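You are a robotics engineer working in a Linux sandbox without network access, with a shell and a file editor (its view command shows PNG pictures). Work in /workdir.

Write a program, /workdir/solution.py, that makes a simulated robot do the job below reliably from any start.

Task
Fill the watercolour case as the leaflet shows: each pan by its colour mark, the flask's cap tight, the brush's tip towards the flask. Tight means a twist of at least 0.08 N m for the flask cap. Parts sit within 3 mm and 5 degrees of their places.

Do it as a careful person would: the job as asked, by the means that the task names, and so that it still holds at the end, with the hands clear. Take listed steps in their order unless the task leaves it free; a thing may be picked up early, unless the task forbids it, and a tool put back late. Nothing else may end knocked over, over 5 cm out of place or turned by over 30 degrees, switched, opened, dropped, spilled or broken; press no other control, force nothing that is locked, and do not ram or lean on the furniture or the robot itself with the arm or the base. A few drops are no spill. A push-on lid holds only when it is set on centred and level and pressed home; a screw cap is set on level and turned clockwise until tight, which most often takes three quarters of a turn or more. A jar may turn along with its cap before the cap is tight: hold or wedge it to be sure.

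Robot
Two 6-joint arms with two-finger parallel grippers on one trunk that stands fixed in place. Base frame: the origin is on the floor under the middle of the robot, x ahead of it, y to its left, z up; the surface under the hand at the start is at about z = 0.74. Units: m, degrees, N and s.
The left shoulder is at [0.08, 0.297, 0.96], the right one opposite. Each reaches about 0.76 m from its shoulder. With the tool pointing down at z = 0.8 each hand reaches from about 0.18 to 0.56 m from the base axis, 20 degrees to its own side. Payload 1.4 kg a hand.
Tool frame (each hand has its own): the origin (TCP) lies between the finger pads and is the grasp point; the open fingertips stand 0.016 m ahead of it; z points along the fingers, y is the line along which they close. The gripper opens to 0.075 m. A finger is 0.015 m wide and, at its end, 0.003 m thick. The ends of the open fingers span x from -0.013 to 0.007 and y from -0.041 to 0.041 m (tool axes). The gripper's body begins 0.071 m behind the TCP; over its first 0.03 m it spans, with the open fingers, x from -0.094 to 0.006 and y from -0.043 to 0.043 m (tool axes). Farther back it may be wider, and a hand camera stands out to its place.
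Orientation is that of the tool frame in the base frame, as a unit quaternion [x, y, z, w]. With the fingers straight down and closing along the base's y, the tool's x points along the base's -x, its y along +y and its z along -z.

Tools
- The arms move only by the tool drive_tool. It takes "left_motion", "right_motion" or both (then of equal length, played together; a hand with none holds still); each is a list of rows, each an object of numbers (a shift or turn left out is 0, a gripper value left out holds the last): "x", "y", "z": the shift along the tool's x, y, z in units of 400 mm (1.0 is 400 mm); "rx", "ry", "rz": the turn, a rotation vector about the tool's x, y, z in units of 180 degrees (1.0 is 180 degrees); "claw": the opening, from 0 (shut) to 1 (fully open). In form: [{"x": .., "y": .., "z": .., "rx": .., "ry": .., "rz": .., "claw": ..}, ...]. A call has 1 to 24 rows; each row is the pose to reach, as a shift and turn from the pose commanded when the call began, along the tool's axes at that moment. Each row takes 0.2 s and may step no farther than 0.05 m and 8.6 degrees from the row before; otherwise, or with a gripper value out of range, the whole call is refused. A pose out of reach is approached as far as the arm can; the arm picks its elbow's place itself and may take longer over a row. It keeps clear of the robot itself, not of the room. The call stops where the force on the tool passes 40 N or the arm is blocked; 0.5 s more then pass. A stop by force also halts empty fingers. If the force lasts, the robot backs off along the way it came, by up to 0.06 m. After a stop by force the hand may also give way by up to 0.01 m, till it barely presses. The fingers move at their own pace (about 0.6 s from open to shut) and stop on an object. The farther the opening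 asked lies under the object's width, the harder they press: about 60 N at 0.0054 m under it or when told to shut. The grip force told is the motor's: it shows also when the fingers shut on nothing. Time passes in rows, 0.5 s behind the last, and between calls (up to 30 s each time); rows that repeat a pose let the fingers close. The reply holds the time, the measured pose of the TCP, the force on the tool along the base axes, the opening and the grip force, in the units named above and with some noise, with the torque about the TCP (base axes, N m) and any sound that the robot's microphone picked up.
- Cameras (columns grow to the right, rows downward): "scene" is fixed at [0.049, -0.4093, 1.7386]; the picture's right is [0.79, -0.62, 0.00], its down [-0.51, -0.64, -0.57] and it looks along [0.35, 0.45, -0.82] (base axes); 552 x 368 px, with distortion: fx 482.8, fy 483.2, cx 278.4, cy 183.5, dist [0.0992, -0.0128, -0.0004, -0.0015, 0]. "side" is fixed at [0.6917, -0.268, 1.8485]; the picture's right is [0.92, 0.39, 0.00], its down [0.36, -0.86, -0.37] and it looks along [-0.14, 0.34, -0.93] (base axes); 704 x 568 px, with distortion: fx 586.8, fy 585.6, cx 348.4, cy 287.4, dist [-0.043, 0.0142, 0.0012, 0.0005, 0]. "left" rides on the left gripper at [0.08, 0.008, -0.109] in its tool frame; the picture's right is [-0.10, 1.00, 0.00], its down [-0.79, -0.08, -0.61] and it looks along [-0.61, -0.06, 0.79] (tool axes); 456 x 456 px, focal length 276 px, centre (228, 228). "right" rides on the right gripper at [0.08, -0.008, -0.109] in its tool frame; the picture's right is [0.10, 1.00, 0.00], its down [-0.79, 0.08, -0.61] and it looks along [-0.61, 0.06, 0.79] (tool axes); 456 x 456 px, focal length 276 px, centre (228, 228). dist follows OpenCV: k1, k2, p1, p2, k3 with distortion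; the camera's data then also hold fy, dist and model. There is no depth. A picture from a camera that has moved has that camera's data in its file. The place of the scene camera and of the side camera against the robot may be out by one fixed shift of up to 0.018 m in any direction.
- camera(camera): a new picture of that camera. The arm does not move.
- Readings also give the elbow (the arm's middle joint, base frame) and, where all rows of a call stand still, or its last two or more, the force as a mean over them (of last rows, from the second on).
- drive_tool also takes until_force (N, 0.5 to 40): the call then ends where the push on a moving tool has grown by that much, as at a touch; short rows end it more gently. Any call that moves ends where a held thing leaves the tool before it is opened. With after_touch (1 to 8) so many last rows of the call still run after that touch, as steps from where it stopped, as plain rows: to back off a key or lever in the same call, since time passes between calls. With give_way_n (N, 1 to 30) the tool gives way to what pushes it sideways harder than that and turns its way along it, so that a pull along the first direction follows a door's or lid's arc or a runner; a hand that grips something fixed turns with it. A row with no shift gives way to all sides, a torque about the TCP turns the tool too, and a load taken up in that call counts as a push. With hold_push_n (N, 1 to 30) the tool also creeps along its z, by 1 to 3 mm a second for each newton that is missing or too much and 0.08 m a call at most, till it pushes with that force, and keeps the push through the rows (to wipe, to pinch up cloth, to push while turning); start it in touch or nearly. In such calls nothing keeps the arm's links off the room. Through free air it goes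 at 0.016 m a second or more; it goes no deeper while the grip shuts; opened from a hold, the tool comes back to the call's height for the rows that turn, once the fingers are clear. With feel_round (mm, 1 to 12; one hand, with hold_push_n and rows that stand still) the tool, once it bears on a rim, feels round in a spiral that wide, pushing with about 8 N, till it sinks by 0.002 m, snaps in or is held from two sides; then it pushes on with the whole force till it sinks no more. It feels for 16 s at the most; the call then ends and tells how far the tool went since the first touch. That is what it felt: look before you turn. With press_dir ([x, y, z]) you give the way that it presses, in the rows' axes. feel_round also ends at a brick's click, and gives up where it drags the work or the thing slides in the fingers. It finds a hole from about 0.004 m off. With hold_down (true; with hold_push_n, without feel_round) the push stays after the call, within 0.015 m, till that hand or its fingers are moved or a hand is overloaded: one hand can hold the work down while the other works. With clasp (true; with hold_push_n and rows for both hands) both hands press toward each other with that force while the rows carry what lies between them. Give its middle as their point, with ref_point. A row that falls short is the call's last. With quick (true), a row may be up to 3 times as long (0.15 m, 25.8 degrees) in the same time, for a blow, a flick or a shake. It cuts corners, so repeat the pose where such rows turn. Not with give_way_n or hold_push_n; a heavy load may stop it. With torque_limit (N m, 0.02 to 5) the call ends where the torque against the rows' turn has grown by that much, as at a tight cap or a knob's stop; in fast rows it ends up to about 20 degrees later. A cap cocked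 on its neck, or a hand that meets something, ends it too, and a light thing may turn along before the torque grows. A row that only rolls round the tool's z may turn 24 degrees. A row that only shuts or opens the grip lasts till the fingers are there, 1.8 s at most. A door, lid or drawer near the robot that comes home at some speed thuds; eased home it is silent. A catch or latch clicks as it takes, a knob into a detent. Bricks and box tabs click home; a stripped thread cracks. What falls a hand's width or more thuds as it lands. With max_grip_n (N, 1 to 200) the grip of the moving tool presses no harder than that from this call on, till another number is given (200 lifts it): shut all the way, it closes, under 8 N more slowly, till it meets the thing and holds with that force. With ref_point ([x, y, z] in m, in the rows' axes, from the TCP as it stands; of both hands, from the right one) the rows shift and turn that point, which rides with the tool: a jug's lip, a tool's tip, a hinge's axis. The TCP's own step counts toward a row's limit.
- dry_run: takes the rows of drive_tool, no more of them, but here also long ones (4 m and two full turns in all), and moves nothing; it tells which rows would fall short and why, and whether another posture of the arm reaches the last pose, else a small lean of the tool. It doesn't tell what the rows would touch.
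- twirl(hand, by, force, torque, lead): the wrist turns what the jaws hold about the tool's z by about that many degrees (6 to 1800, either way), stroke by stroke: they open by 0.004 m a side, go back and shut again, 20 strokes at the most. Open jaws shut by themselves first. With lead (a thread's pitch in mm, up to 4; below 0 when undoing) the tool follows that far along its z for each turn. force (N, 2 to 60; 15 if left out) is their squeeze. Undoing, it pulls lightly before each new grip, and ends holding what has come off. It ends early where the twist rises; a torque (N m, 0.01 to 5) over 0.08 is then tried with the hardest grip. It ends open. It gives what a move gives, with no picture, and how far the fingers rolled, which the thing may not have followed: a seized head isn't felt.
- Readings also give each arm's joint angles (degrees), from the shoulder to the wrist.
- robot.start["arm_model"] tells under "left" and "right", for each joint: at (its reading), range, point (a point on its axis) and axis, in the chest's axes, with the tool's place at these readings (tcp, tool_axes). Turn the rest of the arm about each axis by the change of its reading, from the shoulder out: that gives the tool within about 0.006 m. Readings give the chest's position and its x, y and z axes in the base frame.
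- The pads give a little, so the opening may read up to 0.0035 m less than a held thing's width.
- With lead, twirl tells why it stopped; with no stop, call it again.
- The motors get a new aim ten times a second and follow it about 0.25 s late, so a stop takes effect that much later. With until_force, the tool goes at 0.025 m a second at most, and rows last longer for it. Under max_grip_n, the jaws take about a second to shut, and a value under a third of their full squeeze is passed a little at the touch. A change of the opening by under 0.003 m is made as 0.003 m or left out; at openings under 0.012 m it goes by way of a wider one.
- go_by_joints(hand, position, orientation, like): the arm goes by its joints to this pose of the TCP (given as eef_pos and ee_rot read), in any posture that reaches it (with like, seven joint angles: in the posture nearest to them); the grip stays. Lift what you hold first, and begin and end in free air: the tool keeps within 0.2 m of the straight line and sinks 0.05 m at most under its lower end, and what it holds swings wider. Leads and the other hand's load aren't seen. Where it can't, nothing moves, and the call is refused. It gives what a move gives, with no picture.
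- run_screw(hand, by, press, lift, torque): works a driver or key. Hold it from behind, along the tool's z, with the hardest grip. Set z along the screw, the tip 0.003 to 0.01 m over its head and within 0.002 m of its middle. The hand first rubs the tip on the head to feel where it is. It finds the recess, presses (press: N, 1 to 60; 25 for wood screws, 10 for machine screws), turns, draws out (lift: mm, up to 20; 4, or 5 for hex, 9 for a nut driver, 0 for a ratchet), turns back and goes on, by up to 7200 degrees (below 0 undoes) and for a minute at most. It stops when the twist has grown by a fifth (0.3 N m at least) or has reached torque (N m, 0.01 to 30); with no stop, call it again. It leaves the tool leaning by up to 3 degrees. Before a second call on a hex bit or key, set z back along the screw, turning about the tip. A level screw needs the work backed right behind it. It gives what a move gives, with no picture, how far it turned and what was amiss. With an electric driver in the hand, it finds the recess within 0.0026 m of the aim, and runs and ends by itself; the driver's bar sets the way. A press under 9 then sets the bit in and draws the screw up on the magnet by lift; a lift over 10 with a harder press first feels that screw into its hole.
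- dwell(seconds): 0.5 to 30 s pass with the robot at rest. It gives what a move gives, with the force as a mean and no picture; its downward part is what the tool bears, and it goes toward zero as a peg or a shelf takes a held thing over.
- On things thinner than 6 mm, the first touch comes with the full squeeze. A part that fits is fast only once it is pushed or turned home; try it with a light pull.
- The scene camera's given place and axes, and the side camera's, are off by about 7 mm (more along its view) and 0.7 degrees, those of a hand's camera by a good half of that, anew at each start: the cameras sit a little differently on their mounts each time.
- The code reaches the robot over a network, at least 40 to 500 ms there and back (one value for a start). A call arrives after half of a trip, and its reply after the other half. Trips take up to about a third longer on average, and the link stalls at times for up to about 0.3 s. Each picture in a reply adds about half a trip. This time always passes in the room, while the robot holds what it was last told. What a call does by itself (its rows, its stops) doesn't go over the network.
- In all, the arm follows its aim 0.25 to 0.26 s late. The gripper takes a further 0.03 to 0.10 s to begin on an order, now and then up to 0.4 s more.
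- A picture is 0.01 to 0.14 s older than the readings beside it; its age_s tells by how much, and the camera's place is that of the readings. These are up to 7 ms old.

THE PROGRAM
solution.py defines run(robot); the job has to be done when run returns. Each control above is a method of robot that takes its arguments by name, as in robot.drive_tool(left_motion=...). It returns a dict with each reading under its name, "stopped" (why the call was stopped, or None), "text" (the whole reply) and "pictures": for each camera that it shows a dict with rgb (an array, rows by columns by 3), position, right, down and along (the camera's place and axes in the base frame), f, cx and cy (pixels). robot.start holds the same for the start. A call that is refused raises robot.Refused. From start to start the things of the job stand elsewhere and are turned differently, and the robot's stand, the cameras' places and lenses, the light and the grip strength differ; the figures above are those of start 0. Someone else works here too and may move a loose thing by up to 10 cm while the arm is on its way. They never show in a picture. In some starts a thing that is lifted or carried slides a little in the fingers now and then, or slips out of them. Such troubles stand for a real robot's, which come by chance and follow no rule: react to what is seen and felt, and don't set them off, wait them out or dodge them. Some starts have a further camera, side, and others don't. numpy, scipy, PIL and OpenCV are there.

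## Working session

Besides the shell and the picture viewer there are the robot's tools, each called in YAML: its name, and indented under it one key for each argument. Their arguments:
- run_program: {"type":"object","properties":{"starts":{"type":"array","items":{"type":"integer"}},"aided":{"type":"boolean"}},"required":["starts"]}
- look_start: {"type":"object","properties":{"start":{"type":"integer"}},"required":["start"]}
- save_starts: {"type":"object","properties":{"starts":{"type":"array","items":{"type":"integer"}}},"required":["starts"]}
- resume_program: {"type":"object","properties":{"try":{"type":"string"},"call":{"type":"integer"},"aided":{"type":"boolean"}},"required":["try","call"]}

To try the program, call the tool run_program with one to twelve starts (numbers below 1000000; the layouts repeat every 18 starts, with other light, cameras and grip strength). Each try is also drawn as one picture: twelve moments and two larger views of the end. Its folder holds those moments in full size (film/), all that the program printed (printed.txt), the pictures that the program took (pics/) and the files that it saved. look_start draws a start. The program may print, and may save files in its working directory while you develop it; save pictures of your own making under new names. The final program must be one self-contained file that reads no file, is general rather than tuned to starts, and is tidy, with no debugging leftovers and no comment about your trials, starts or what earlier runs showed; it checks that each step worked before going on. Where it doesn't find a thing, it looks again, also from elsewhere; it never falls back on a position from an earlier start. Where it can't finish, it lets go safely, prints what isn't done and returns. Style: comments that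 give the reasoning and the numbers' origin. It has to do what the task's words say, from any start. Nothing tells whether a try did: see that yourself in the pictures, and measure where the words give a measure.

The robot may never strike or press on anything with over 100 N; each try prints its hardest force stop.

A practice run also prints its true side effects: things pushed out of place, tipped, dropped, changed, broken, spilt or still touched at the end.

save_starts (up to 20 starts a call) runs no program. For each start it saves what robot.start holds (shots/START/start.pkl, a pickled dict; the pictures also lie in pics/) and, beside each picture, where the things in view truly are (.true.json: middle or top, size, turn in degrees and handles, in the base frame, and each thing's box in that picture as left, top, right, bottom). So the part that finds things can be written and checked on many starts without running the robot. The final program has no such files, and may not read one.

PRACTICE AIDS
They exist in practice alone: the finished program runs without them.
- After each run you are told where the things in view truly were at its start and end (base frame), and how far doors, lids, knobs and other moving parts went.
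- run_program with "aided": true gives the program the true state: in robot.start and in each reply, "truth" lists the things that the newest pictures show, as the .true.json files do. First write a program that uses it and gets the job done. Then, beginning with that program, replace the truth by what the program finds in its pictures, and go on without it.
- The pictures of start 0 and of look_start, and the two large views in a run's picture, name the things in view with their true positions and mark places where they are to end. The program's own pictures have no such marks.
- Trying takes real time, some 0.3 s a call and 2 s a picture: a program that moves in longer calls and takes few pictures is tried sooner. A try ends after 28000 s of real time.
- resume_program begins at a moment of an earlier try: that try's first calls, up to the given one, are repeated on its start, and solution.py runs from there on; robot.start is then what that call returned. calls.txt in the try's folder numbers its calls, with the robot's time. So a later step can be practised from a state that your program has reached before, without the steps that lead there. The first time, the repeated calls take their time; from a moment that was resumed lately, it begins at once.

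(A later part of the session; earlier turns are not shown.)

```bash
cd /workdir && cat parts/p2_vision.py
```

```text
# ---------------------------------------------------------------- pictures and edge fitting

# Mixes of red, green and blue in which a thing stands out from what is round it.
CHANNELS = {'red': (1.0, 0.0, 0.0), 'blue': (0.0, 0.25, 0.75),
            'cold': (-1.0, 0.0, 1.0), 'crimson': (1.0, -1.3, 0.0)}


class Picture:
    """One camera picture with its lens; points are given in the camera's own frame."""

    def __init__(self, data, calibration=None):
        self.raw = np.asarray(data['rgb'])
        axes = np.array([data['right'], data['down'], data['along']], float).T
        self.given = pose(Rotation.from_matrix(axes).as_matrix(), data['position'])
        self.focal = np.array([data['f'], data.get('fy', data['f'])], float)
        self.centre = np.array([data['cx'], data['cy']], float) - 0.5     # pixel middles are whole numbers here
        self.dist = np.array(data.get('dist', np.zeros(5)), float)
        self.clear = np.ones(self.raw.shape[:2], np.uint8)               # 0 where the robot hides the view
        self._channels, self.calibration = {}, calibration
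        if calibration:
            self.q = joints_for(calibration.side, self.given @ inv(calibration.given_mount))

    @property
    def T(self):
        """The camera's true pose, as well as it is known by now."""
        return self.calibration.tool(self.q) @ self.calibration.mount

    def rgb(self):
        """Freed of the camera's own brightness and colour cast."""
        return (self.raw * self.calibration.gain).astype(np.float32)

    def channel(self, name):
        if name not in self._channels:
            self._channels[name] = (self.rgb.min(2) if name == 'white'
                                    else self.rgb @ np.array(CHANNELS[name], np.float32))
        return self._channels[name]

    def project(self, points):
        xy = points[..., :2] / np.maximum(points[..., 2:], 1e-3)
        if self.dist.any():
            k1, k2, p1, p2, k3 = self.dist
            x, y = xy[..., 0], xy[..., 1]
            r2 = np.minimum(x * x + y * y, 1.5)      # the polynomial folds back far outside the picture
            grow = 1 + r2 * (k1 + r2 * (k2 + r2 * k3))
            xy = np.stack([x * grow + 2 * p1 * x * y + p2 * (r2 + 2 * x * x),
                           y * grow + 2 * p2 * x * y + p1 * (r2 + 2 * y * y)], -1)
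        return xy * self.focal + self.centre

    def rays(self, pixels):
        pixels = np.asarray(pixels, float)
        xy = (pixels - self.centre) / self.focal
        for _ in range(6 if self.dist.any() else 0):
            xy = xy + (pixels - self.project(np.insert(xy, 2, 1.0, -1))) / self.focal
        return np.insert(xy, 2, 1.0, -1)

    def sees(self, points, border=3):
        pixels = self.project(points)
        size = np.array(self.clear.shape[::-1])
        inside = (points[..., 2] > 0.02) & (pixels >= border).all(-1) & (pixels <= size - 1 - border).all(-1)
        at = np.clip(np.rint(pixels), 0, size - 1).astype(int)
        return inside & (self.clear[at[..., 1], at[..., 0]] > 0)

    def cover(self, points, margin=2):
        """Mark the outline of a convex body as hidden."""
        hull = cv2.convexHull(np.rint(np.clip(self.project(points), -3000, 3000)).astype(np.int32))
        cv2.fillConvexPoly(self.clear, hull, 0)
        cv2.polylines(self.clear, [hull], True, 0, 2 * margin + 1)

    def colour(self, points):
        """Median colour at those of the points that are in view, or None."""
        points = points[self.sees(points, 1)]
        return np.median(sample(self.rgb, self.project(points)[None])[0], 0) if len(points) else None


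def sample(image, pixels, how=cv2.INTER_LINEAR):
    return cv2.remap(image, np.asarray(pixels, np.float32), None, how, borderMode=cv2.BORDER_REPLICATE)


SIDES = np.array([(1.0, 0, 0), (0, 1.0, 0), (-1.0, 0, 0), (0, -1.0, 0)])


def faces(out, least=0.15):
    """An upright face with this normal shows if the eye is that far in front of it for its height."""
    return out - least * UP


class Edges:
    """Points on a thing's edges, each with the edge's direction, the way to its brighter side, the
    channel in which that holds, the part it belongs to and the sides from which it can be seen."""

    def __init__(self):
        self.rows, self.boxes = [], []

    def point(self, at, along, bright, channel, part, when=()):
        self.rows.append((at, along, np.array(bright, float), channel, part, (*when, UP, UP)[:2]))

    def line(self, a, b, bright, channel, part, when=(), step=3 * MM, trim=1.5 * MM):
        a, b = np.array(a, float), np.array(b, float)
        along, length = unit(b - a), norm(b - a) - 2 * trim
        count = max(2, int(round(length / step)))
        for s in (np.arange(count) + 0.5) / count:
            self.point(a + along * (trim + s * length), along, bright, channel, part, when)
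        return self

    def side(self, centre, half, out, *look, **spacing):
        """That side of a level rectangle which lies towards out."""
        middle, reach = centre + out * (*half, 0), np.cross(UP, out) * (*half, 0)
        return self.line(middle - reach, middle + reach, *look, **spacing)

    def rectangle(self, centre, half, inside_bright, channel, part, **spacing):
        for out in SIDES:
            self.side(centre, half, out, -out if inside_bright else out, channel, part, **spacing)
        return self

    def circle(self, centre, radius, inside_bright, channel, part, count=32, when=lambda out: ()):
        for angle in np.arange(count) * 2 * np.pi / count:
            out = np.array([np.cos(angle), np.sin(angle), 0.0])
            self.point(centre + radius * out, np.cross(UP, out), -out if inside_bright else out, channel, part,
                       when(out))
        return self

    def box(self, centre, half):
        """A solid part that can hide edges."""
        self.boxes.append((np.array(centre, float), np.array(half, float)))
        return self

    def done(self):
        self.points, self.along, self.bright, self.channels, self.parts, self.when = map(np.array, zip(*self.rows))
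        return self

    def unhidden(self, eye):
        """Which points can be seen from eye (in the thing's frame) past the thing's own solid parts."""
        ray = unit(eye - self.points) + 1e-9
        seen = ((self.when * ray[:, None]).sum(-1) > 0).all(1)
        for centre, half in self.boxes:
            a, b = (centre - half - self.points) / ray, (centre + half - self.points) / ray
            enter, leave = np.minimum(a, b).max(1), np.maximum(a, b).min(1)
            seen &= ~((leave > enter) & (leave > 2 * MM))
        return seen


def box_corners(centre, half):
    return np.array(centre) + np.array(list(itertools.product((-1, 1), repeat=3))) * half


def edge_pixels(picture, T, edges):
    """For a thing at T in the camera's frame: the edge points in view, their pixels and their normals."""
    points = apply(T, edges.points)
    index = np.flatnonzero(picture.sees(points) & edges.unhidden(inv(T)[:3, 3]))
    points = points[index]
    pixels = picture.project(points)
    along = unit(picture.project(points + 0.1 * MM * edges.along[index] @ T[:3, :3].T) - pixels)
    normal = along[:, ::-1] * (1, -1)
    bright = picture.project(points + 0.1 * MM * edges.bright[index] @ T[:3, :3].T) - pixels
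    return index, pixels, normal * np.where((bright * normal).sum(1) < 0, -1, 1)[:, None]


def find_steps(picture, channels, pixels, normal, reach):
    """Offset along each normal of the clearest dark-to-bright step within reach pixels, and its slope."""
    offsets = np.arange(-reach - 1.0, reach + 1.01, 0.25)
    line = pixels[:, None] + offsets[:, None] * normal[:, None]
    along = (normal[:, ::-1] * (1, -1))[:, None]
    profile = np.zeros(line.shape[:2], np.float32)
    for name in set(channels):
        rows = channels == name
        for aside in (-1.0, 0.0, 1.0):
            profile[rows] += sample(picture.channel(name), line[rows] + aside * along[rows], cv2.INTER_CUBIC) / 3
    slope = profile[:, 4:] - profile[:, :-4]            # grey levels over one pixel
    offsets, middle = offsets[3:-3], slope[:, 1:-1]
    peak = (middle >= slope[:, :-2]) & (middle > slope[:, 2:])
    best = np.argmax(np.where(peak, middle, 0) * np.exp(-0.5 * (offsets / reach) ** 2), 1)
    rows = np.arange(len(best))
    low, top, high = slope[rows, best], slope[rows, best + 1], slope[rows, best + 2]
    fine = np.clip(0.5 * (high - low) / np.maximum(2 * top - low - high, 1e-6), -1, 1)
    return offsets[best] + 0.25 * fine, np.where(peak[rows, best], top, 0)


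class Fit:
    """A thing's pose T in a camera's frame. count edge points agree with it: that is share of those in
    view, and whole of those that face the camera."""

    def __init__(self, T, information=np.zeros((6, 6)), good=(), parts=(), possible=1):
        self.T, self.information = T, information
        self.count = int(np.sum(good))
        self.share, self.whole = self.count / max(len(good), 1), self.count / possible
        self.parts = {part: (good[parts == part].sum(), (parts == part).sum()) for part in set(parts)}

    def covariance(self):
        """Errors of neighbouring edge points go together, so the formal scatter is doubled and has a floor."""
        return 4 * np.linalg.inv(self.information + np.eye(6)) + np.diag(np.repeat((0.3 * MM, 0.05 * DEG), 3) ** 2)


def fit_edges(picture, edges, T, sigma, reaches=(6, 4, 2.5, 1.5, 1.5), prior=None, least_slope=4.0):
    """Move the pose T till the model's edges lie on the picture's. sigma tells how far
    (shift and turn, in the thing's axes) the pose may plausibly lie from the prior."""
    prior = T if prior is None else prior
    stiffness = np.diag(1 / np.square(sigma))
    for reach in reaches:
        index, pixels, normal = edge_pixels(picture, T, edges)
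        if len(index) < 8:
            return Fit(T)
        offset, slope = find_steps(picture, edges.channels[index], pixels, normal, reach)
        goal, points = pixels + offset[:, None] * normal, edges.points[index]
        trust = np.clip(slope / (4 * least_slope), 0, 1) * (slope > least_slope)
        noise = max(0.25, reach / 4 - 0.15)        # pixels; a quarter pixel is the scatter on a clean edge
        for _ in range(4):
            pixels = picture.project(apply(T, points))
            miss = ((goal - pixels) * normal).sum(1)
            moves = [np.broadcast_to(e, points.shape) for e in np.eye(3)] + [np.cross(e, points) for e in np.eye(3)]
            J = np.stack([((picture.project(apply(T, points + 1e-6 * move)) - pixels) * normal).sum(1) / 1e-6
                          for move in moves], 1)
            weight = trust / (1 + (miss / (1.5 * noise)) ** 2) ** 2 / noise ** 2
            information = J.T @ (J * weight[:, None])
            T = T @ from_vec(np.linalg.solve(information + stiffness,
                                             J.T @ (weight * miss) + stiffness @ to_vec(inv(T) @ prior)))
    good = (slope > least_slope) & (abs(miss) < 0.8)
    return Fit(T, information, good, edges.parts[index], max(edges.unhidden(inv(T)[:3, 3]).sum(), len(index)))


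def search_edges(picture, kind, T, span, yaws, keep):
    """The best few poses within span of T in its own plane. The picture is laid out flat at the height of
    the thing's top face, and the slopes in it are matched with that face's edges for each of the yaws."""
    edges, cell = kind.edges, kind.cell
    use = (abs(edges.points[:, 2] - kind.top) < 0.5 * MM) & (edges.bright[:, 2] == 0)
    points, bright = edges.points[use] / cell, unit(edges.bright[use])
    arm, half = int(norm(points[:, :2]).max()) + 2, int(span / cell) + 1
    ticks = np.arange(-arm - half, arm + half + 1) * cell
    grid = apply(T, np.stack(np.broadcast_arrays(ticks, ticks[:, None], kind.top), -1))
    seen = cv2.erode(picture.sees(grid).astype(np.float32), np.ones((3, 3)))
    if not seen.any():
        return []
    pixels_per_cell = cell * picture.focal[0] / np.median(grid[seen > 0, 2])
    view = sample(cv2.GaussianBlur(picture.channel(kind.channel), (0, 0), max(0.3, 0.4 * pixels_per_cell)),
                  picture.project(grid))
    view = cv2.GaussianBlur(view, (0, 0), 0.7)
    slope = np.dstack([cv2.Sobel(view, cv2.CV_32F, 1, 0), cv2.Sobel(view, cv2.CV_32F, 0, 1)]) / 8
    # Slopes saturate at a few times the pictures' grain, so that the light hardly matters; a point that
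    # is in view and finds no slope counts against the pose.
    field = np.dstack([slope / (norm(slope)[..., None] + 4.0), np.full_like(seen, -0.2)]) * seen[..., None]
    size = cv2.getOptimalDFTSize(len(ticks))
    spectra = [cv2.dft(np.pad(layer, (0, size - len(ticks)))) for layer in cv2.split(field)]
    scores = []
    for yaw in yaws:
        R = turn('z', yaw)[:2, :2]
        at, weight = points[:, :2] @ R.T + arm, np.insert(bright[:, :2] @ R.T, 2, 1.0, 1) / len(points)
        stencil = np.zeros((3, size, size), np.float32)
        for corner in itertools.product((0, 1), repeat=2):
            cells = np.floor(at).astype(int) + corner
            np.add.at(stencil, (slice(None), cells[:, 1], cells[:, 0]), weight.T * np.prod(1 - abs(at - cells), 1))
        product = sum(cv2.mulSpectrums(a, cv2.dft(b), 0, conjB=True) for a, b in zip(spectra, stencil))
        scores.append(cv2.idft(product, flags=cv2.DFT_SCALE | cv2.DFT_REAL_OUTPUT)[:2 * half + 1, :2 * half + 1].copy())
    score, best_yaw = np.max(scores, 0), np.argmax(scores, 0)
    found = []
    while len(found) < keep and score.max() > 0.08:
        row, column = np.unravel_index(score.argmax(), score.shape)
        found.append(T @ flat((column - half) * cell, (row - half) * cell, 0, yaws[best_yaw[row, column]]))
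        cv2.circle(score, (int(column), int(row)), int(10 * MM / cell), 0, -1)
    return found
```

```bash
cd /workdir && cat parts/p3_models.py parts/p4_hand.py
```

```text
# ---------------------------------------------------------------- the kit, measured in close pictures
# Each thing's frame has its origin under its middle, on the surface that it stands on.

TABLE = 0.74

CASE_HALF, CASE_INNER, FLOOR, RIM = (125 * MM, 85 * MM), (117.9 * MM, 77.9 * MM), 12.4 * MM, 20 * MM
SOCKET, SOCKET_HALF, SOCKET_INNER, SOCKET_TOP = (88 * MM, 30 * MM), (21.5 * MM,) * 2, (16.5 * MM,) * 2, 23.9 * MM

INSERT_HALF, PLATE = (80 * MM, 54 * MM), 6 * MM
POCKETS = [(x * MM, y * MM) for y in (25, -25) for x in (-54, -18, 18, 54)]      # in the leaflet's order
POCKET_HALF = (11 * MM, 16.5 * MM)
MARK_Y, MARK_HALF = 48 * MM, (10.5 * MM, 4 * MM)
HOLES, HOLE_RADIUS = [(-36 * MM, -1 * MM), (70 * MM, 3 * MM)], 3.1 * MM
TAB_HALF, TAB_TOP = (4 * MM, 12 * MM), 22 * MM

PAN_HALF, PAN_TOP, PAINT_HALF, BAND_FOOT = (10.5 * MM, 16 * MM), 15 * MM, (9.2 * MM, 14.6 * MM), 8 * MM
FLASK_HALF, SHOULDER, FLASK_TOP, NECK_RADIUS, MOUTH_RADIUS = (16 * MM,) * 2, 38 * MM, 48 * MM, 10.4 * MM, 7.2 * MM
CAP_RADIUS, CAP_TOP = 14.5 * MM, 14 * MM

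# The brush's frame lies on its axis, halfway along it, with x towards the tip.
BRUSH_HALF, HANDLE_END, FERRULE_END, BRUSH_ON_REST = (77.5 * MM, 5 * MM), 28.5 * MM, 53.5 * MM, 17 * MM


def add_walls(edges, centre, outer, inner, top, part, step):
    """The insides of four walls on the case's floor; upright faces are darker than level ones."""
    for out in SIDES:
        edges.side((*centre, top), inner, out, UP, 'red', part, [faces(-out)], step=step)
        edges.side((*centre, FLOOR), inner, out, -out, 'red', part, [faces(-out)], step=step, trim=3 * MM)
        half = np.where(out[:2], np.subtract(outer, inner) / 2, outer)
        edges.box((*(centre + out[:2] * np.add(outer, inner) / 2), (top + FLOOR) / 2), (*half, (top - FLOOR) / 2))


def case_edges():
    edges = Edges().rectangle((0, 0, RIM), CASE_HALF, True, 'red', 'rim', step=6 * MM, trim=7 * MM)
    add_walls(edges, (0, 0), CASE_HALF, CASE_INNER, RIM, 'walls', 8 * MM)
    add_walls(edges, SOCKET, SOCKET_HALF, SOCKET_INNER, SOCKET_TOP, 'socket', 3 * MM)
    for out in SIDES:
        edges.side((0, 0, 2.7 * MM), CASE_HALF, out, UP, 'red', 'foot', [faces(out)], step=12 * MM, trim=7 * MM)
        edges.side((*SOCKET, SOCKET_TOP), SOCKET_HALF, out, UP, 'red', 'socket', [faces(out)], trim=3 * MM)
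        edges.side((*SOCKET, FLOOR), SOCKET_HALF, out, out, 'red', 'socket', [faces(out)], trim=3 * MM)
    return edges.done()


def insert_edges():
    edges = Edges().rectangle((0, 0, PLATE), INSERT_HALF, True, 'blue', 'outline', trim=6 * MM, step=4 * MM)
    for x, y in POCKETS:
        edges.rectangle((x, y, PLATE), POCKET_HALF, False, 'blue', 'pockets', step=4 * MM)
        edges.rectangle((x, np.sign(y) * MARK_Y, PLATE + 0.3 * MM), MARK_HALF, False, 'white', 'marks', step=4 * MM)
    for x, y in HOLES:
        edges.circle((x, y, PLATE), HOLE_RADIUS, False, 'blue', 'holes', 12)
    return edges.box((0, 0, (TAB_TOP + PLATE) / 2), (TAB_HALF[0] + MM, TAB_HALF[1] + MM, (TAB_TOP - PLATE) / 2 + MM)).done()


def pan_edges():
    """A white rim round the paint, and below it a painted band above the white foot."""
    edges = Edges().rectangle((0, 0, PAN_TOP), PAN_HALF, True, 'white', 'rim', trim=2 * MM)
    edges.rectangle((0, 0, PAN_TOP), PAINT_HALF, False, 'white', 'paint', trim=2 * MM)
    for out in SIDES:
        edges.side((0, 0, BAND_FOOT), PAN_HALF, out, -UP, 'white', 'band', [faces(out, 0.4)], trim=2 * MM)
    return edges.done()


def flask_edges():
    """The corners are rounded, so the outline lies some tenths of a millimetre inside the full size."""
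    edges = Edges().rectangle((0, 0, SHOULDER), (15.8 * MM,) * 2, True, 'blue', 'shoulder', trim=3 * MM)
    for out in SIDES:
        edges.side((0, 0, 1.3 * MM), FLASK_HALF, out, UP, 'cold', 'body', [faces(out)], trim=3 * MM)
        for aside in (np.cross(UP, out), np.cross(out, UP)):
            corner = (out + aside) * 15.5 * MM
            edges.line(corner + 4 * MM * UP, corner + 34 * MM * UP, -aside - out, 'cold', 'body', [faces(out), -aside])
    edges.circle(FLASK_TOP * UP, MOUTH_RADIUS, False, 'blue', 'neck', 24)
    edges.circle(FLASK_TOP * UP, NECK_RADIUS, True, 'blue', 'neck', 24, lambda out: [faces(out)])
    return edges.box((0, 0, 43 * MM), (9 * MM, 9 * MM, 4 * MM)).done()


def cap_edges():
    """The smooth top is 0.5 mm narrower than the ribs."""
    return Edges().circle(CAP_TOP * UP, CAP_RADIUS - 0.5 * MM, True, 'white', 'top', 48).done()


def brush_edges():
    """As seen from along its z; the handle tapers over its last 14 mm to a radius of 2.7 mm."""
    edges, (end, radius) = Edges(), BRUSH_HALF
    for s in (1, -1):
        edges.line((14 * MM - end, s * radius, 0), (HANDLE_END, s * radius, 0), (0, -s, 0), 'crimson', 'handle', step=4 * MM)
        edges.line((-end, s * 2.7 * MM, 0), (14 * MM - end, s * radius, 0), (0, -s, 0), 'crimson', 'handle')
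    across = dict(step=0.5 * MM, trim=0)
    edges.line((HANDLE_END, -2 * MM, 4.8 * MM), (HANDLE_END, 2 * MM, 4.8 * MM), (-1, 0, 0), 'crimson', 'ferrule', **across)
    edges.line((FERRULE_END, -2 * MM, 4.3 * MM), (FERRULE_END, 2 * MM, 4.3 * MM), (-1, 0, 0), 'white', 'ferrule', **across)
    return edges.line((-end, -MM, 0), (-end, MM, 0), (1, 0, 0), 'crimson', 'end', **across).done()


def finger_edges(gap):
    """The fingers' outlines against a bright ground, in the tool's frame."""
    edges = Edges()
    for s in (1, -1):
        def at(x, out, z):
            return np.array([x * MM, s * (gap / 2 + out * MM), z * MM])
        back = [at(6, 3.4, 12.5), at(6, 5.7, -1), at(6, 7.7, -12), at(6, 10.6, -19), at(6, 16.4, -33)]
        for a, b in zip(back, back[1:]):
            edges.line(a, b, (0, s, 0), 'red', 'back', (), 1.5 * MM, 0)
        edges.line(at(-6, 0.1, 15.8), at(-25.5, 0.55, -4.1), (0, -s, 0), 'red', 'face', (), 1.5 * MM, 0)
        edges.line(at(5.5, 0.6, 16.2), at(5.5, 1.6, 16.2), (1, 0, 1), 'red', 'tip', (), 0.3 * MM, 0)
    edges.done().when[:] = -UP            # the camera is behind the tips
    return edges


def finger_hulls(gap):
    """Each finger as two convex pieces: a triangular plate, straight on the camera's side, that thickens upward."""
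    sections = [(16.5, -6, 3), (-15, -36, 8.5), (-71, -88, 32)]          # z, x of the slanted edge, thickness
    return [np.array([(x * MM, s * (gap / 2 + out * MM), z * MM) for z, far, thick in pair
                      for x, out in ((6.5, 0), (6.5, thick), (far, 0), (far, 3))])
            for s in (1, -1) for pair in zip(sections, sections[1:])]


class Kind:
    """A kind of thing: its edges, its size, how it is searched for (in which channel, at what height and
    cell size) and after which turn it looks the same. A part named as telling shows which end is which."""

    def __init__(self, edges, half, height, channel, top, cell, period=np.pi, telling=None):
        self.edges, self.half, self.height = edges, np.array(half), height
        self.channel, self.top, self.cell, self.period, self.telling = channel, top, cell, period, telling

    def yaws(self, span):
        """Turns within span either way, so close that no edge is more than a cell off."""
        step = 1.5 * self.cell / norm(self.half)
        count = int(min(span, self.period / 2) / step + 0.5)
        return np.arange(-count, count + 1) * step


CASE = Kind(case_edges(), CASE_HALF, SOCKET_TOP, 'red', RIM, 4 * MM, telling='socket')
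INSERT = Kind(insert_edges(), INSERT_HALF, TAB_TOP, 'white', PLATE, 2.5 * MM, telling='holes')
PAN = Kind(pan_edges(), PAN_HALF, PAN_TOP, 'white', PAN_TOP, 1 * MM)
FLASK = Kind(flask_edges(), FLASK_HALF, FLASK_TOP, 'blue', SHOULDER, 1.5 * MM, np.pi / 2)
CAP = Kind(cap_edges(), (CAP_RADIUS,) * 2, CAP_TOP, 'white', CAP_TOP, 1.5 * MM, 1e-9)
BRUSH = Kind(brush_edges(), BRUSH_HALF, BRUSH_HALF[1], 'crimson', 0.0, 2 * MM, 2 * np.pi, 'ferrule')


# ---------------------------------------------------------------- one arm with its camera

class Calibration:
    """What lies between an arm's readings and the truth: an offset for each joint, the camera's place on
    its mount and the table's height. It is found from views of the case, which is known to stand level
    on the table, and from the look of the fingers."""

    # The task names errors of 2 to 6 degrees at the tool, and about 4 mm and 0.4 degrees at the mount.
    SPREAD = np.r_[[1.5 * DEG] * 6, [4 * MM] * 3, [0.5 * DEG] * 3, 4 * MM]
    PLAY = 0.12 * DEG            # the joints' backlash, which no offset accounts for

    def __init__(self, side, given_mount):
        self.side, self.given_mount = side, given_mount
        self.values, self.gain = np.zeros(13), np.ones(3)
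        self.views, self.fingers, self.anchor = [], None, None

    @property
    def mount(self):
        return from_vec(self.values[6:12]) @ self.given_mount

    def tool(self, q):
        """True pose of the tool at these joint readings."""
        return shift(z=self.values[12]) @ forward(self.side, q + self.values[:6])

    def readings(self, T):
        """Joint readings at which the tool truly is at T."""
        return joints_for(self.side, shift(z=-self.values[12]) @ T) - self.values[:6]

    def solve(self):
        """Least squares over the views (joint readings, fit, number of the case's place at the time)."""
        places = {place: self.tool(q) @ self.mount @ fit.T for q, fit, place in self.views}
        places = {place: flat(*T[:2, 3], TABLE, yaw_of(T)) for place, T in places.items()}
        size = 13 + 3 * len(places)
        for iteration in range(8):
            normal, right = np.eye(size), np.zeros(size)
            normal[:13, :13] = np.diag(self.SPREAD ** -2)
            right[:13] = -self.values / self.SPREAD ** 2
            terms = []
            for q, fit, place in self.views:
                frames = [shift(z=self.values[12]) @ F for F in joint_frames(self.side, q + self.values[:6])]
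                back, column = inv(frames[6] @ self.mount @ fit.T), 13 + 3 * list(places).index(place)
                J = np.zeros((6, size))
                for joint, axis in enumerate((5, 4, 4, 4, 3, 5)):
                    J[:, joint] = adjoint(back @ frames[joint])[:, axis]
                J[:, 6:12], J[:3, 12] = adjoint(back @ frames[6]), back[:3, 2]
                J[:, column:column + 3] = -np.eye(6)[:, (0, 1, 5)]
                terms.append((J, to_vec(back @ places[place]), fit.covariance() + self.PLAY ** 2 * J[:, :6] @ J[:, :6].T))
            if self.fingers:
                J = np.zeros((6, size))
                J[:, 6:12] = np.eye(6)
                terms.append((J, to_vec(inv(self.mount @ self.fingers.T)), self.fingers.covariance()))
            if self.anchor and self.anchor[0] in places:      # both arms are to agree on where the case is
                column = 13 + 3 * list(places).index(self.anchor[0])
                miss = to_vec(inv(places[self.anchor[0]]) @ self.anchor[1])[[0, 1, 5]]
                terms.append((np.eye(size)[column:column + 3], miss, np.diag([3 * MM, 3 * MM, 0.5 * DEG]) ** 2))
            for J, miss, covariance in terms:
                weight = np.linalg.inv(covariance)
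                if iteration > 2:          # by now a view that still disagrees is a wrong one
                    weight /= 1 + miss @ weight @ miss / 20
                normal += J.T @ weight @ J
                right += J.T @ weight @ miss
            step = np.linalg.solve(normal, right)
            self.values = self.values + step[:13]
            places = {place: T @ flat(x, y, 0, yaw)
                      for (place, T), (x, y, yaw) in zip(places.items(), step[13:].reshape(-1, 3))}
        self.misses = np.array([miss for _, miss, _ in terms if len(miss) == 6])


class Hand:
    """Moves one arm in true poses. The rows of a call count from the last command, so that is kept here."""

    # Friction leaves each joint about this far short of its command, so it is led by as much.
    LEAD = np.array([0.2, 0.7, 0.55, 0.45, 0.4, 0.35]) * DEG
    FULL_GAP = 0.075
    BODY_ROW = 312               # the gripper's body fills the hand camera's picture from here down

    def __init__(self, robot, side):
        self.robot, self.side = robot, side
        self.outward = 1 if side == 'left' else -1
        self.take(robot.dwell(seconds=0.5))
        self.command, self.astray = self.read, False
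        given = Picture(robot.camera(camera=side)['pictures'][side]).given
        self.calibration = Calibration(side, inv(self.read) @ given)

    def take(self, reply):
        self.reply = reply
        self.read = pose(Rotation.from_quat(reply[self.side + '_ee_rot']).as_matrix(), reply[self.side + '_eef_pos'])
        self.q, self.gap = joints_for(self.side, self.read), reply[self.side + '_finger_gap']

    @property
    def pose(self):
        return self.calibration.tool(self.q)

    def azimuth(self, p):
        return np.arctan2(*(np.asarray(p)[:2] - ARM_BASE[self.side][:2])[::-1])

    def drive(self, commands, gap=None, **options):
        """Send the commands (poses as read) in as few calls as may be. False if the arm was stopped."""
        steps = []
        for T in commands:          # a row may step 0.05 m and 8.6 degrees
            last = steps[-1] if steps else self.command
            change = to_vec(inv(last) @ T)
            count = 1 + int(max(norm(change[:3]) / 0.048, norm(change[3:]) / (8 * DEG)))
            steps += [between(last, T, (k + 1) / count) for k in range(count)]
        while steps:
            batch, steps = steps[:20], steps[20:]          # 20 rows stay under half a turn
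            rows = [dict(zip(('x', 'y', 'z', 'rx', 'ry', 'rz'),
                             map(float, to_vec(inv(self.command) @ T) / np.repeat((0.4, np.pi), 3)))) for T in batch]
            if gap is not None:
                rows[0]['claw'] = float(np.clip(gap / self.FULL_GAP, 0, 1))
            self.take(self.robot.drive_tool(**{self.side + '_motion': rows}, **options))
            if self.reply['stopped']:
                self.command, self.astray = self.read, True
                return False
            self.command = batch[-1]
        return True

    def follow(self, path, gap=None, **options):
        """Go along true poses, each joint led by its friction in the way that it has to move."""
        goals = self.calibration.readings(np.array(path))
        commands, before = [], self.q
        for q in goals:
            commands.append(forward(self.side, q + self.LEAD * np.clip((q - before) / (0.15 * DEG), -1, 1)))
            before = q
        return self.drive(commands + commands[-1:], gap, **options)

    def move(self, T, speed=0.1, gap=None, **options):
        """Straight to T at about that many metres a second; a row takes 0.2 s."""
        start = self.pose
        change = to_vec(inv(start) @ T)
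        count = 1 + int(max(norm(change[:3]), 0.25 * norm(change[3:])) / (0.2 * speed))
        return self.follow([between(start, T, (k + 1) / count) for k in range(count)], gap, **options)

    def travel(self, T, height, gap=None):
        """To T by way of evenly turning joints, with the TCP at that height or above on the way."""
        start = self.pose
        ends = [lifted(self.side, end, max(0.0, height - end[2, 3])) for end in (start, T)]
        q = joints_for(self.side, np.array(ends))
        count = 1 + int(max(abs(q[1] - q[0]).max() / (7 * DEG), norm(ends[1][:3, 3] - ends[0][:3, 3]) / 0.035))
        across = [forward(self.side, q[0] + (q[1] - q[0]) * k / count) for k in range(count + 1)]
        across = [lifted(self.side, step, max(0.0, height - step[2, 3])) for step in across]
        up, down = ([between(a, b, share) for share in np.linspace(0, 1, 2 + int(norm(a[:3, 3] - b[:3, 3]) / 0.025))[1:-1]]
                    for a, b in ((start, ends[0]), (ends[1], T)))
        path = up + across + down + [T]
        path = [b for a, b in zip([start] + path, path) if norm(to_vec(inv(a) @ b)) > 1e-4] or [T]
        return self.follow(path, gap)

    def look(self):
        """A picture from the hand, with the fingers masked and the camera's true pose in T."""
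        picture = Picture(self.robot.camera(camera=self.side)['pictures'][self.side], self.calibration)
        picture.clear[self.BODY_ROW:] = 0
        for hull in finger_hulls(self.gap):       # an unknown mount may be off by 7 mm, or 14 pixels
            picture.cover(apply(inv(self.calibration.mount), hull), 2 if self.calibration.fingers else 14)
        return picture


def lifted(side, T, rise):
    """T raised; where that would overstretch the arm it is also drawn towards the shoulder."""
    inward = unit(ARM_BASE[side][:2] - T[:2, 3])
    least = min(joint_margin(side, T), 10 * DEG) - 1e-6
    raised = [shift(*inward * back, rise) @ T for back in np.arange(0, 0.1, 0.005)]
    return next((R for R in raised if joint_margin(side, R) >= least), raised[0])
```

```bash
cd /workdir && cat parts/p5_find.py; cat dev/hooks.py dev/x1.py dev/build.sh dev/ed.py dev/off.py dev/m.py dev/lay.py
```

```text
# ---------------------------------------------------------------- finding things

# The paints as the hand cameras show them, against a grey table.
PAINTS = {'yellow': (215, 170, 35), 'orange': (220, 105, 30), 'red': (185, 40, 45), 'purple': (120, 55, 150),
          'blue': (45, 75, 175), 'green': (45, 130, 60), 'brown': (110, 62, 42), 'black': (42, 42, 45)}
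TABLE_GREY = 70.0
KINDS = {'case': CASE, 'insert': INSERT, 'flask': FLASK, 'cap': CAP, 'brush': BRUSH, **dict.fromkeys(PAINTS, PAN)}


def patch(centre, half):
    return np.array([(centre[0] + x * half[0], centre[1] + y * half[1], centre[2])
                     for x in (-1, -0.5, 0, 0.5, 1) for y in (-1, -0.5, 0, 0.5, 1)])


def paint_distances(colour):
    """How far a colour is from each paint. Shade and glare change brightness, so that counts little."""
    ratios = np.log(colour + 10.0) - np.log(np.array(list(PAINTS.values())) + 10.0)
    mean = ratios.mean(1, keepdims=True)
    return np.hypot(norm(ratios - mean), 0.3 * mean[:, 0])


def looks_right(picture, kind, fit):
    """Whether the thing inside the fitted edges has the colour of its kind; a pan's paint is noted."""
    spots = {CASE: patch((0, 0, FLOOR), (0.11, 0.07)), INSERT: patch((0, 0, PLATE), (0.072, 0.005)),
             PAN: patch((0, 0, PAN_TOP), (0.006, 0.011)), FLASK: patch((0, 0, SHOULDER), (0.014, 0.014)),
             CAP: patch((0, 0, CAP_TOP), (0.008, 0.008)), BRUSH: patch((-0.02, 0, 0), (0.04, 0.003))}[kind]
    if kind is CASE:       # the floor may be covered by the insert, the rim never is
        spots = CASE.edges.points[CASE.edges.parts == 'rim'] * (0.97, 0.96, 1)
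    colour = picture.colour(apply(fit.T, spots))
    if colour is None:
        return False
    red, green, blue = fit.colour = colour
    if kind is PAN:
        fit.paint = list(PAINTS)[paint_distances(colour).argmin()]
        return paint_distances(colour).min() < 0.5
    white = colour.min() > max(0.68 * colour.max(), 70)
    return {CASE: red > 1.45 * blue, INSERT: white, CAP: white, FLASK: blue > 1.15 * red, BRUSH: red > 1.8 * green}[kind]


def facing(T):
    """The brush's frame rolled so that its z points to the camera: it looks the same from all sides."""
    eye = inv(T)[:3, 3]
    return T @ turn('x', np.arctan2(-eye[1], eye[2]))


def fit_thing(picture, kind, T, slack=(8 * MM, 0.2), unsure=None, reaches=(4, 2.5, 1.5, 1.5)):
    """Fit a thing near T (camera frame). slack is the doubt about its place and turn in its own plane,
    unsure that about its height and tilt, which by default is the camera's own."""
    height, tilt = unsure or ((1.5 * MM, 0.5 * DEG) if picture.calibration.fingers else (15 * MM, 3 * DEG))
    sigma = np.array([slack[0], slack[0], height, tilt, tilt, slack[1]])
    if kind is BRUSH:
        T = facing(T)
    fit = fit_edges(picture, kind.edges, T, sigma, reaches)
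    fit.world = picture.T @ fit.T
    if kind is BRUSH:
        axis = fit.world[:3, 0]
        fit.world = flat(*fit.world[:3, 3], np.arctan2(axis[1], axis[0])) @ turn('y', -np.arcsin(axis[2]))
        fit.T = inv(picture.T) @ fit.world
    return fit


def agrees(fit, part, least=0.6):
    good, count = fit.parts.get(part, (0, 0))
    return count >= 5 and good >= least * count


def spot(picture, kind, guess, span, turns=np.pi, keep=2):
    """All convincing fits of that kind within span and turns of the guess (base frame), the best first."""
    fits = []
    for T in search_edges(picture, kind, inv(picture.T) @ guess, span, kind.yaws(turns), keep):
        big = kind in (CASE, INSERT)
        fit = fit_thing(picture, kind, T, reaches=(6, 4, 2.5, 1.5, 1.5) if big else (2.5, 1.5, 1.5))
        if big and turns > np.pi / 2:           # their outlines fit either way round
            twin = fit_thing(picture, kind, fit.T @ turn('z', np.pi))
            fit = max(fit, twin, key=lambda f: np.dot(f.parts.get(kind.telling, (0, 0)), (2, -1)))
        if kind.telling and turns > np.pi / 2 and not agrees(fit, kind.telling):
            continue
        if fit.share > 0.7 and fit.whole > (0.25 if big else 0.6) and looks_right(picture, kind, fit):
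            fits.append(fit)
    return sorted(fits, key=lambda f: -f.count * f.share)


def viewpoints(hand, target, heights, row=125):
    """Poses within easy reach from which the target shows at that row, above the fingertips. They keep
    short of x = 0.62 m, as the leaflet stands behind the things. Each comes with a cost."""
    found = []
    for height, swing, lean, side_lean in itertools.product(
            heights, np.arange(-70, 71, 17.5) * DEG, np.arange(0, 46, 7.5) * DEG, (-14 * DEG, 0, 14 * DEG)):
        T = tool_pose((0, 0, height), hand.azimuth(target) + swing, lean, side_lean)
        camera = T @ hand.calibration.mount
        ray = camera[:3, :3] @ (0, (row - 228) / 276, 1)
        distance = (target[2] - camera[2, 3]) / ray[2]
        T[:2, 3] = target[:2] - (camera[:3, 3] + distance * ray)[:2]
        if joint_margin(hand.side, T) > 10 * DEG and 0.15 < T[0, 3] < 0.62 and hand.outward * T[1, 3] > -0.17:
            found.append((distance + 0.15 * (lean + abs(side_lean)) + 0.05 * abs(swing), T))
    return sorted(found, key=lambda entry: entry[0])


class Scene:
    """Both hands, and where each thing was last seen."""

    HIGH = 1.0         # from this height a pan is 15 pixels wide, and eight views cover an arm's reach
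    SCAN = [(50, 0.25, 0), (5, 0.25, 0), (-40, 0.25, 0), (-45, 0.38, 10), (-5, 0.38, 10), (35, 0.38, 10),
            (15, 0.5, 24), (-25, 0.5, 24)]        # azimuth outward, distance from the arm's base, lean

    def __init__(self, robot):
        self.hands = [Hand(robot, 'left'), Hand(robot, 'right')]
        self.at, self.case_moves = {}, 0

    def post(self, hand, azimuth, distance, lean=0):
        heading = hand.outward * azimuth * DEG
        p = ARM_BASE[hand.side][:2] + distance * np.array([np.cos(heading), np.sin(heading)])
        return tool_pose((*p, self.HIGH), heading, lean * DEG)

    def use(self, hand):
        """Get the other hand out of the way."""
        for other in self.hands:
            rest = self.post(other, *self.SCAN[0])
            if other is not hand and norm(other.pose[:3, 3] - rest[:3, 3]) > 0.04:
                other.travel(rest, TABLE + 0.14)

    def scan(self, swing=0):
        """Pictures of the whole table. Most of what they show is its dark grey top, which sets each
        camera's brightness and colour balance."""
        pictures = []
        for hand in self.hands[::-1]:
            self.use(hand)
            for azimuth, distance, lean in self.SCAN:
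                hand.travel(self.post(hand, azimuth + swing, distance, lean), TABLE + 0.14, Hand.FULL_GAP)
                pictures.append(hand.look())
            hand.calibration.gain = TABLE_GREY / np.median([p.raw[:180:4, ::4] for p in pictures[-len(self.SCAN):]], (0, 1, 2))
        return pictures

    @staticmethod
    def sightings(pictures, kind, z=TABLE):
        """Fits of that kind anywhere on the table in these pictures, the best first."""
        fits = []
        for picture in pictures:
            ray = picture.T[:3, :3] @ picture.rays((228, 130))
            middle = picture.T[:3, 3] + ray * (z - picture.T[2, 3]) / ray[2]
            for fit in spot(picture, kind, flat(*middle, 0), 0.3, keep=10 if kind is PAN else 3):
                fit.quality = fit.share * fit.whole - norm(fit.T[:3, 3])
                if 0.12 < fit.world[0, 3] < 0.9 and abs(fit.world[1, 3]) < 0.72:
                    fits.append(fit)
        return sorted(fits, key=lambda f: -f.quality)

    def see_case(self, hand, picture, span=0.04):
        """Find the case in the picture and add the view to the hand's calibration."""
        fits = spot(picture, CASE, self.at['case'], span, 8 * DEG, 4)
        if not fits:
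            fits = spot(picture, CASE, self.at['case'], 0.15)
            self.case_moves += bool(fits)
        if fits:
            self.at['case'] = flat(*fits[0].world[:2, 3], TABLE, yaw_of(fits[0].world))
            if fits[0].share > 0.85:
                hand.calibration.views.append((picture.q, fits[0], self.case_moves))
                hand.calibration.solve()
        return fits[0] if fits else None

    def calibrate(self, hand, count=8):
        """Look at the case in postures as unlike as may be, then at the fingers in front of its bright floor."""
        self.use(hand)
        choices = [T for cost, T in viewpoints(hand, self.at['case'][:3, 3], TABLE + np.array([0.11, 0.17, 0.24]))
                   if cost < 0.62]
        q = joints_for(hand.side, np.array(choices)) * (1, 1, 0.7, 0.7, 1, 0.3)
        chosen = [0]
        while len(chosen) < count:
            chosen.append(norm(q[:, None] - q[chosen]).min(1).argmax())
        for k in chosen[:1] + sorted(chosen[1:], key=lambda k: q[k, 5]):
            hand.travel(choices[k], TABLE + 0.11, Hand.FULL_GAP)
            self.see_case(hand, hand.look())
        for _, T in viewpoints(hand, self.at['case'][:3, 3], TABLE + np.array([0.11, 0.14]), row=215)[:20:5]:
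            hand.travel(T, TABLE + 0.11, 0.05)
            picture = hand.look()
            self.see_case(hand, picture)
            picture.clear[:] = 0
            floor = picture.project(apply(inv(picture.T) @ self.at['case'], box_corners((0, 0, RIM), (*CASE_INNER, 0))))
            cv2.fillConvexPoly(picture.clear, cv2.convexHull(np.rint(floor).astype(np.int32)), 1)
            fit = fit_edges(picture, finger_edges(hand.gap), inv(hand.calibration.mount),
                            np.repeat((5 * MM, 0.4 * DEG), 3), (10, 6, 3, 1.5, 1.5))
            if fit.share > 0.8 and fit.count > 70 and agrees(fit, 'tip'):
                fit.information += np.diag(np.repeat((0, (0.2 * DEG) ** -2), 3))
                hand.calibration.fingers = fit
                hand.calibration.solve()
                return True
        return False

    def note(self, pictures):
        """Take the places of all things from a scan."""
        for name, z in (('insert', TABLE), ('flask', TABLE), ('cap', TABLE), ('brush', TABLE + BRUSH_ON_REST)):
            for fit in self.sightings(pictures, KINDS[name], z)[:1]:
                self.at[name] = level(fit.world)
        for fit in self.sightings(pictures, PAN)[::-1]:
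            self.at[fit.paint] = level(fit.world)


# ======== dev hooks
import pickle, time, sys, json
np.set_printoptions(linewidth=200, suppress=True, precision=2)
MD = np.repeat((1e3, 1 / DEG), 3)
PICS = []
_look = Hand.look
def _logged_look(self):
    p = _look(self)
    PICS.append(p); p.number = len(PICS) - 1; p.gap = self.gap; p.values = self.calibration.values
    return p
Hand.look = _logged_look
def dump(extra=None):
    pickle.dump(dict(extra=extra, pics=[dict(rgb=p.raw, given=p.given, q=p.q, side=p.calibration.side, gap=p.gap, clear=np.packbits(p.clear),
        values=p.values, gain=p.calibration.gain, fingers=bool(p.calibration.fingers), mount=p.calibration.given_mount) for p in PICS]), open('log.pkl', 'wb'))
def run(robot):
    try:
        t=time.process_time()
        s=Scene(robot)
        pics=s.scan()
        fits=s.sightings(pics,CASE)
        print([(f.count,round(f.share,2),(f.world[:3,3]*1e3).round(),round(yaw_of(f.world)/DEG)) for f in fits][:3])
        s.at['case']=flat(*fits[0].world[:2,3],TABLE,yaw_of(fits[0].world))
        for h in s.hands:
            ok=s.calibrate(h); c=h.calibration
            print(h.side,ok,len(c.views),'off',c.values[:6]/DEG,'mount',c.values[6:12]*MD,c.values[12]*1e3,'rms',(c.misses*MD).std(0),'fing',c.misses[-1]*MD)
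        s.note(pics)
        print({k:(round(T[0,3]*1e3),round(T[1,3]*1e3),round(T[2,3]*1e3),round(yaw_of(T)/DEG)) for k,T in s.at.items()},time.process_time()-t)
    finally: dump()
cd /workdir/parts; cat p[0-9]*.py > /workdir/dev/lib.py
if [ -n "$1" ]; then cat /workdir/dev/lib.py /workdir/dev/hooks.py /workdir/dev/$1 > /workdir/solution.py; fi
def sub(f,*pairs):
    f=f if f.startswith('/') else '/workdir/parts/'+f
    s=open(f).read()
    for a,b in zip(pairs[::2],pairs[1::2]):
        assert a in s,(f,a); s=s.replace(a,b)
    open(f,'w').write(s)
def cut(f,a,b,new):
    f=f if f.startswith('/') else '/workdir/parts/'+f
    s=open(f).read(); i=s.index(a); j=s.index(b,i) if b else len(s)
    open(f,'w').write(s[:i]+new+s[j:])
from lib import *
import pickle,m,time,glob
np.set_printoptions(linewidth=200,suppress=True,precision=2)
MD=np.repeat((1e3,1/DEG),3)
def load(run,final=False):
    f=glob.glob(f'/workdir/runs/{run}*/log.pkl')[0]
    D=pickle.load(open(f,'rb')); out=[]
    last={e['side']:e['values'] for e in D['pics']}
    for k,e in enumerate(D['pics']):
        c=Calibration(e['side'],e['mount']); c.values=last[e['side']] if final else e['values']; c.fingers=final or bool(e.get('fingers') and c.values.any()); c.gain=e.get('gain',np.ones(3))
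        G=e['given']; p=Picture(dict(rgb=e['rgb'],right=G[:3,0],down=G[:3,1],along=G[:3,2],position=G[:3,3],f=276.2,cx=228,cy=228),c)
        p.clear=np.unpackbits(e['clear']).reshape(456,456).copy(); p.gap=e['gap']; p.number=k; out.append(p)
    return out,D['extra']
def show(ps,items=None,scale=.75,cols=5,crop=(0,0,456,320),gain=1.3,out='/tmp/v.png'):
    ims=[]
    for k,p in enumerate(ps):
        im=m.overlay(p,items[k] if items else [],scale,crop); im=np.clip(im*float(gain),0,255).astype(np.uint8)
        cv2.putText(im,str(p.number),(4,16),0,.5,(0,255,255),1); ims.append(im)
    m.mont(ims,out,cols)
import cv2,numpy as np,sys
def mont(files,out,cols=3,size=None):
    ims=[cv2.imread(f) if isinstance(f,str) else f for f in files]
    if size: ims=[cv2.resize(i,size,interpolation=cv2.INTER_AREA) for i in ims]
    h=max(i.shape[0] for i in ims); w=max(i.shape[1] for i in ims)
    rows=(len(ims)+cols-1)//cols
    M=np.zeros((rows*h,cols*w,3),np.uint8)
    for k,i in enumerate(ims):
        r,c=divmod(k,cols); M[r*h:r*h+i.shape[0],c*w:c*w+i.shape[1]]=i
    cv2.imwrite(out,M)
def logmont(path,out='/tmp/v.png',sel=None,cols=4,scale=1.0):
    import pickle
    L=pickle.load(open(path,'rb')); ims=[]
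    for k,e in enumerate(L):
        if sel is not None and k not in sel: continue
        t,c,r=e[:3]
        im=r['pictures'][c]['rgb'][...,::-1].copy()
        s=scale*456/im.shape[1]
        im=cv2.resize(im,None,fx=s,fy=s,interpolation=cv2.INTER_CUBIC if s>1 else cv2.INTER_AREA)
        cv2.putText(im,f'{k} {t}',(4,16),0,.5,(0,255,255),1); ims.append(im)
    mont(ims,out,cols)
def overlay(pic,items,scale=2,crop=None):
    import lib
    im=np.clip(pic.rgb,0,255).astype(np.uint8)[...,::-1].copy()
    im[pic.clear==0]=(im[pic.clear==0]*.6+np.array([40,0,40])).astype(np.uint8)
    im=cv2.resize(im,None,fx=scale,fy=scale,interpolation=cv2.INTER_CUBIC)
    for model,T,col in items:
        e=model; idx,px,n=lib.edge_pixels(pic,T,e)
        for u in px: cv2.circle(im,tuple(np.rint(((u+.5)*scale-.5)*8).astype(int)),6,col,-1,cv2.LINE_AA,3)
    if crop is not None:
        x0,y0,x1,y1=[int(v*scale) for v in crop]; im=im[max(y0,0):y1,max(x0,0):x1]
    return im
def lm(path,out='/tmp/v.png',sel=None,cols=4,scale=1.0,gain=1.0,crop=None):
    import pickle
    L=pickle.load(open(path,'rb')); ims=[]
    for k,e in enumerate(L):
        if sel is not None and k not in sel: continue
        im=np.clip(e['pic']['rgb'][...,::-1]*float(gain),0,255).astype(np.uint8)
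        s=scale*456/im.shape[1]
        if crop: im=im[crop[1]:crop[3],crop[0]:crop[2]]
        im=cv2.resize(im,None,fx=s,fy=s,interpolation=cv2.INTER_CUBIC if s>1 else cv2.INTER_AREA)
        cv2.putText(im,f"{k} {e['tag']}",(4,16),0,.5,(0,255,255),1); ims.append(im)
    mont(ims,out,cols)
import json,pickle
from lib import *
def things(s):
    out={}
    for c in ('side','scene'):
        for t in json.load(open(f'/workdir/shots/{s}/pics/000_{c}.true.json'))['things']:
            out[(t['name'],tuple(t['centre']))]=t
    return list(out.values())
def topview(pic,T,x0,x1,y0,y1,res,z=.74):
    xs,ys=np.meshgrid(np.arange(x1,x0,-res),np.arange(y1,y0,-res),indexing='ij')
    P=apply(inv(T),np.stack([xs,ys,0*xs+z],-1))
    return sample(pic.rgb,pic.project(P))*pic.sees(P,0)[...,None]
if __name__=='__main__':
    import m
    ims=[]
    for s in range(18):
        print(s,[(t['name'].split()[-1],t['centre'][0],t['centre'][1],t['yaw']) for t in things(s) if t['name']!='paint pan'],len(things(s)))
        st=pickle.load(open(f'/workdir/shots/{s}/start.pkl','rb')); p=Picture(st['pictures']['side'])
        im=topview(p,p.given,0.05,1.1,-.75,.85,.005)
        im=np.clip(255*(im/255)**.6,0,255).astype(np.uint8)[...,::-1].copy()
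        for x in (.2,.3,.8): cv2.line(im,(0,int((1.1-x)/.005)),(12,int((1.1-x)/.005)),(0,255,255));cv2.line(im,(165,int((1.1-x)/.005)),(175,int((1.1-x)/.005)),(0,255,255))
        cv2.putText(im,str(s),(4,16),0,.5,(0,255,255),1); ims.append(im)
    m.mont(ims,'/tmp/v.png',5)
```

View /workdir/start0/pics/000_side.png

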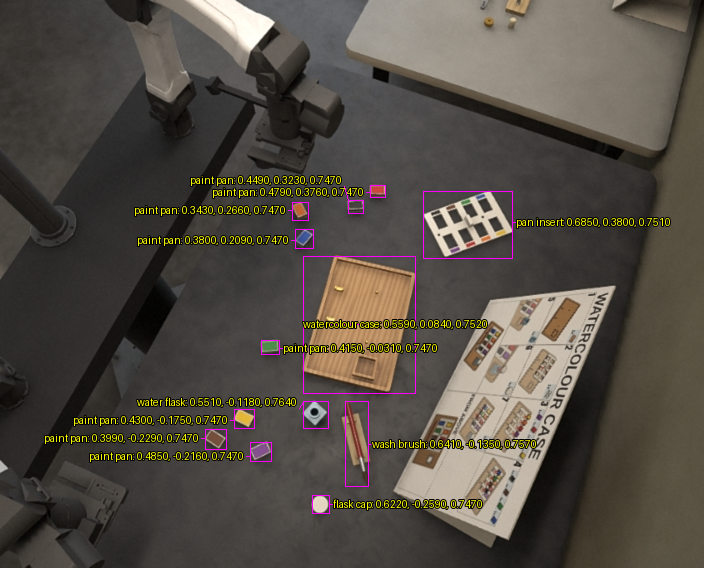

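View /workdir/start0/pics/000_scene.png

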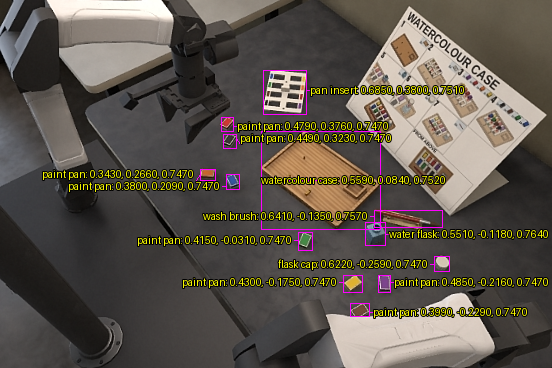

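```bash
cd /workdir/dev && sh build.sh && cat t12.py && python lay.py && cat ../shots/0/pics/000_side.true.json | head -c 5000
```

```text
from off import *
for run in ('013_start19','013_start20'):
  ps,_=load(run,True)
  for sl in (ps[:8],ps[8:16]):
    md=np.median([p.raw[:180:4,::4] for p in sl],(0,1,2)); print('table',md,[int(np.median(p.raw[:180])) for p in sl])
    for p in sl: p.calibration.gain=70/md
  for n,k in (('case',CASE),('insert',INSERT),('pan',PAN),('flask',FLASK),('cap',CAP),('brush',BRUSH)):
    t=time.time(); f=Scene.sightings(ps[:16],k,TABLE+(.017 if k is BRUSH else 0)); print(n,round((time.time()-t),1),len(f))
    if k is PAN: f=sorted(f,key=lambda f:f.paint)
    else: f=f[:4]
    for g in f[::2 if k is PAN else 1]: print('   ',getattr(g,'paint',''),(g.world[:2,3]*1e3).round(),round(yaw_of(g.world)/DEG),f'{g.share:.2f} {g.whole:.2f} {g.quality:.2f}',g.colour.round(),np.sort(paint_distances(g.colour))[:2] if k is PAN else '')
0 [('case', 0.559, 0.084, -81.0), ('insert', 0.685, 0.38, -135.0), ('flask', 0.551, -0.118, 71.0), ('brush', 0.641, -0.135, -53.0), ('cap', 0.622, -0.259, 102.0)] 13Traceback (most recent call last):
  File "/workdir/dev/lay.py", line 19, in <module>
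    im=topview(p,p.given,0.05,1.1,-.75,.85,.005)
  File "/workdir/dev/lay.py", line 12, in topview
    return sample(pic.rgb,pic.project(P))*pic.sees(P,0)[...,None]
                  ^^^^^^^
    val = self.func(instance)
  File "/workdir/dev/lib.py", line 184, in rgb
    return (self.raw * self.calibration.gain).astype(np.float32)
                       ^^^^^^^^^^^^^^^^^^^^^
AttributeError: 'NoneType' object has no attribute 'gain'
```

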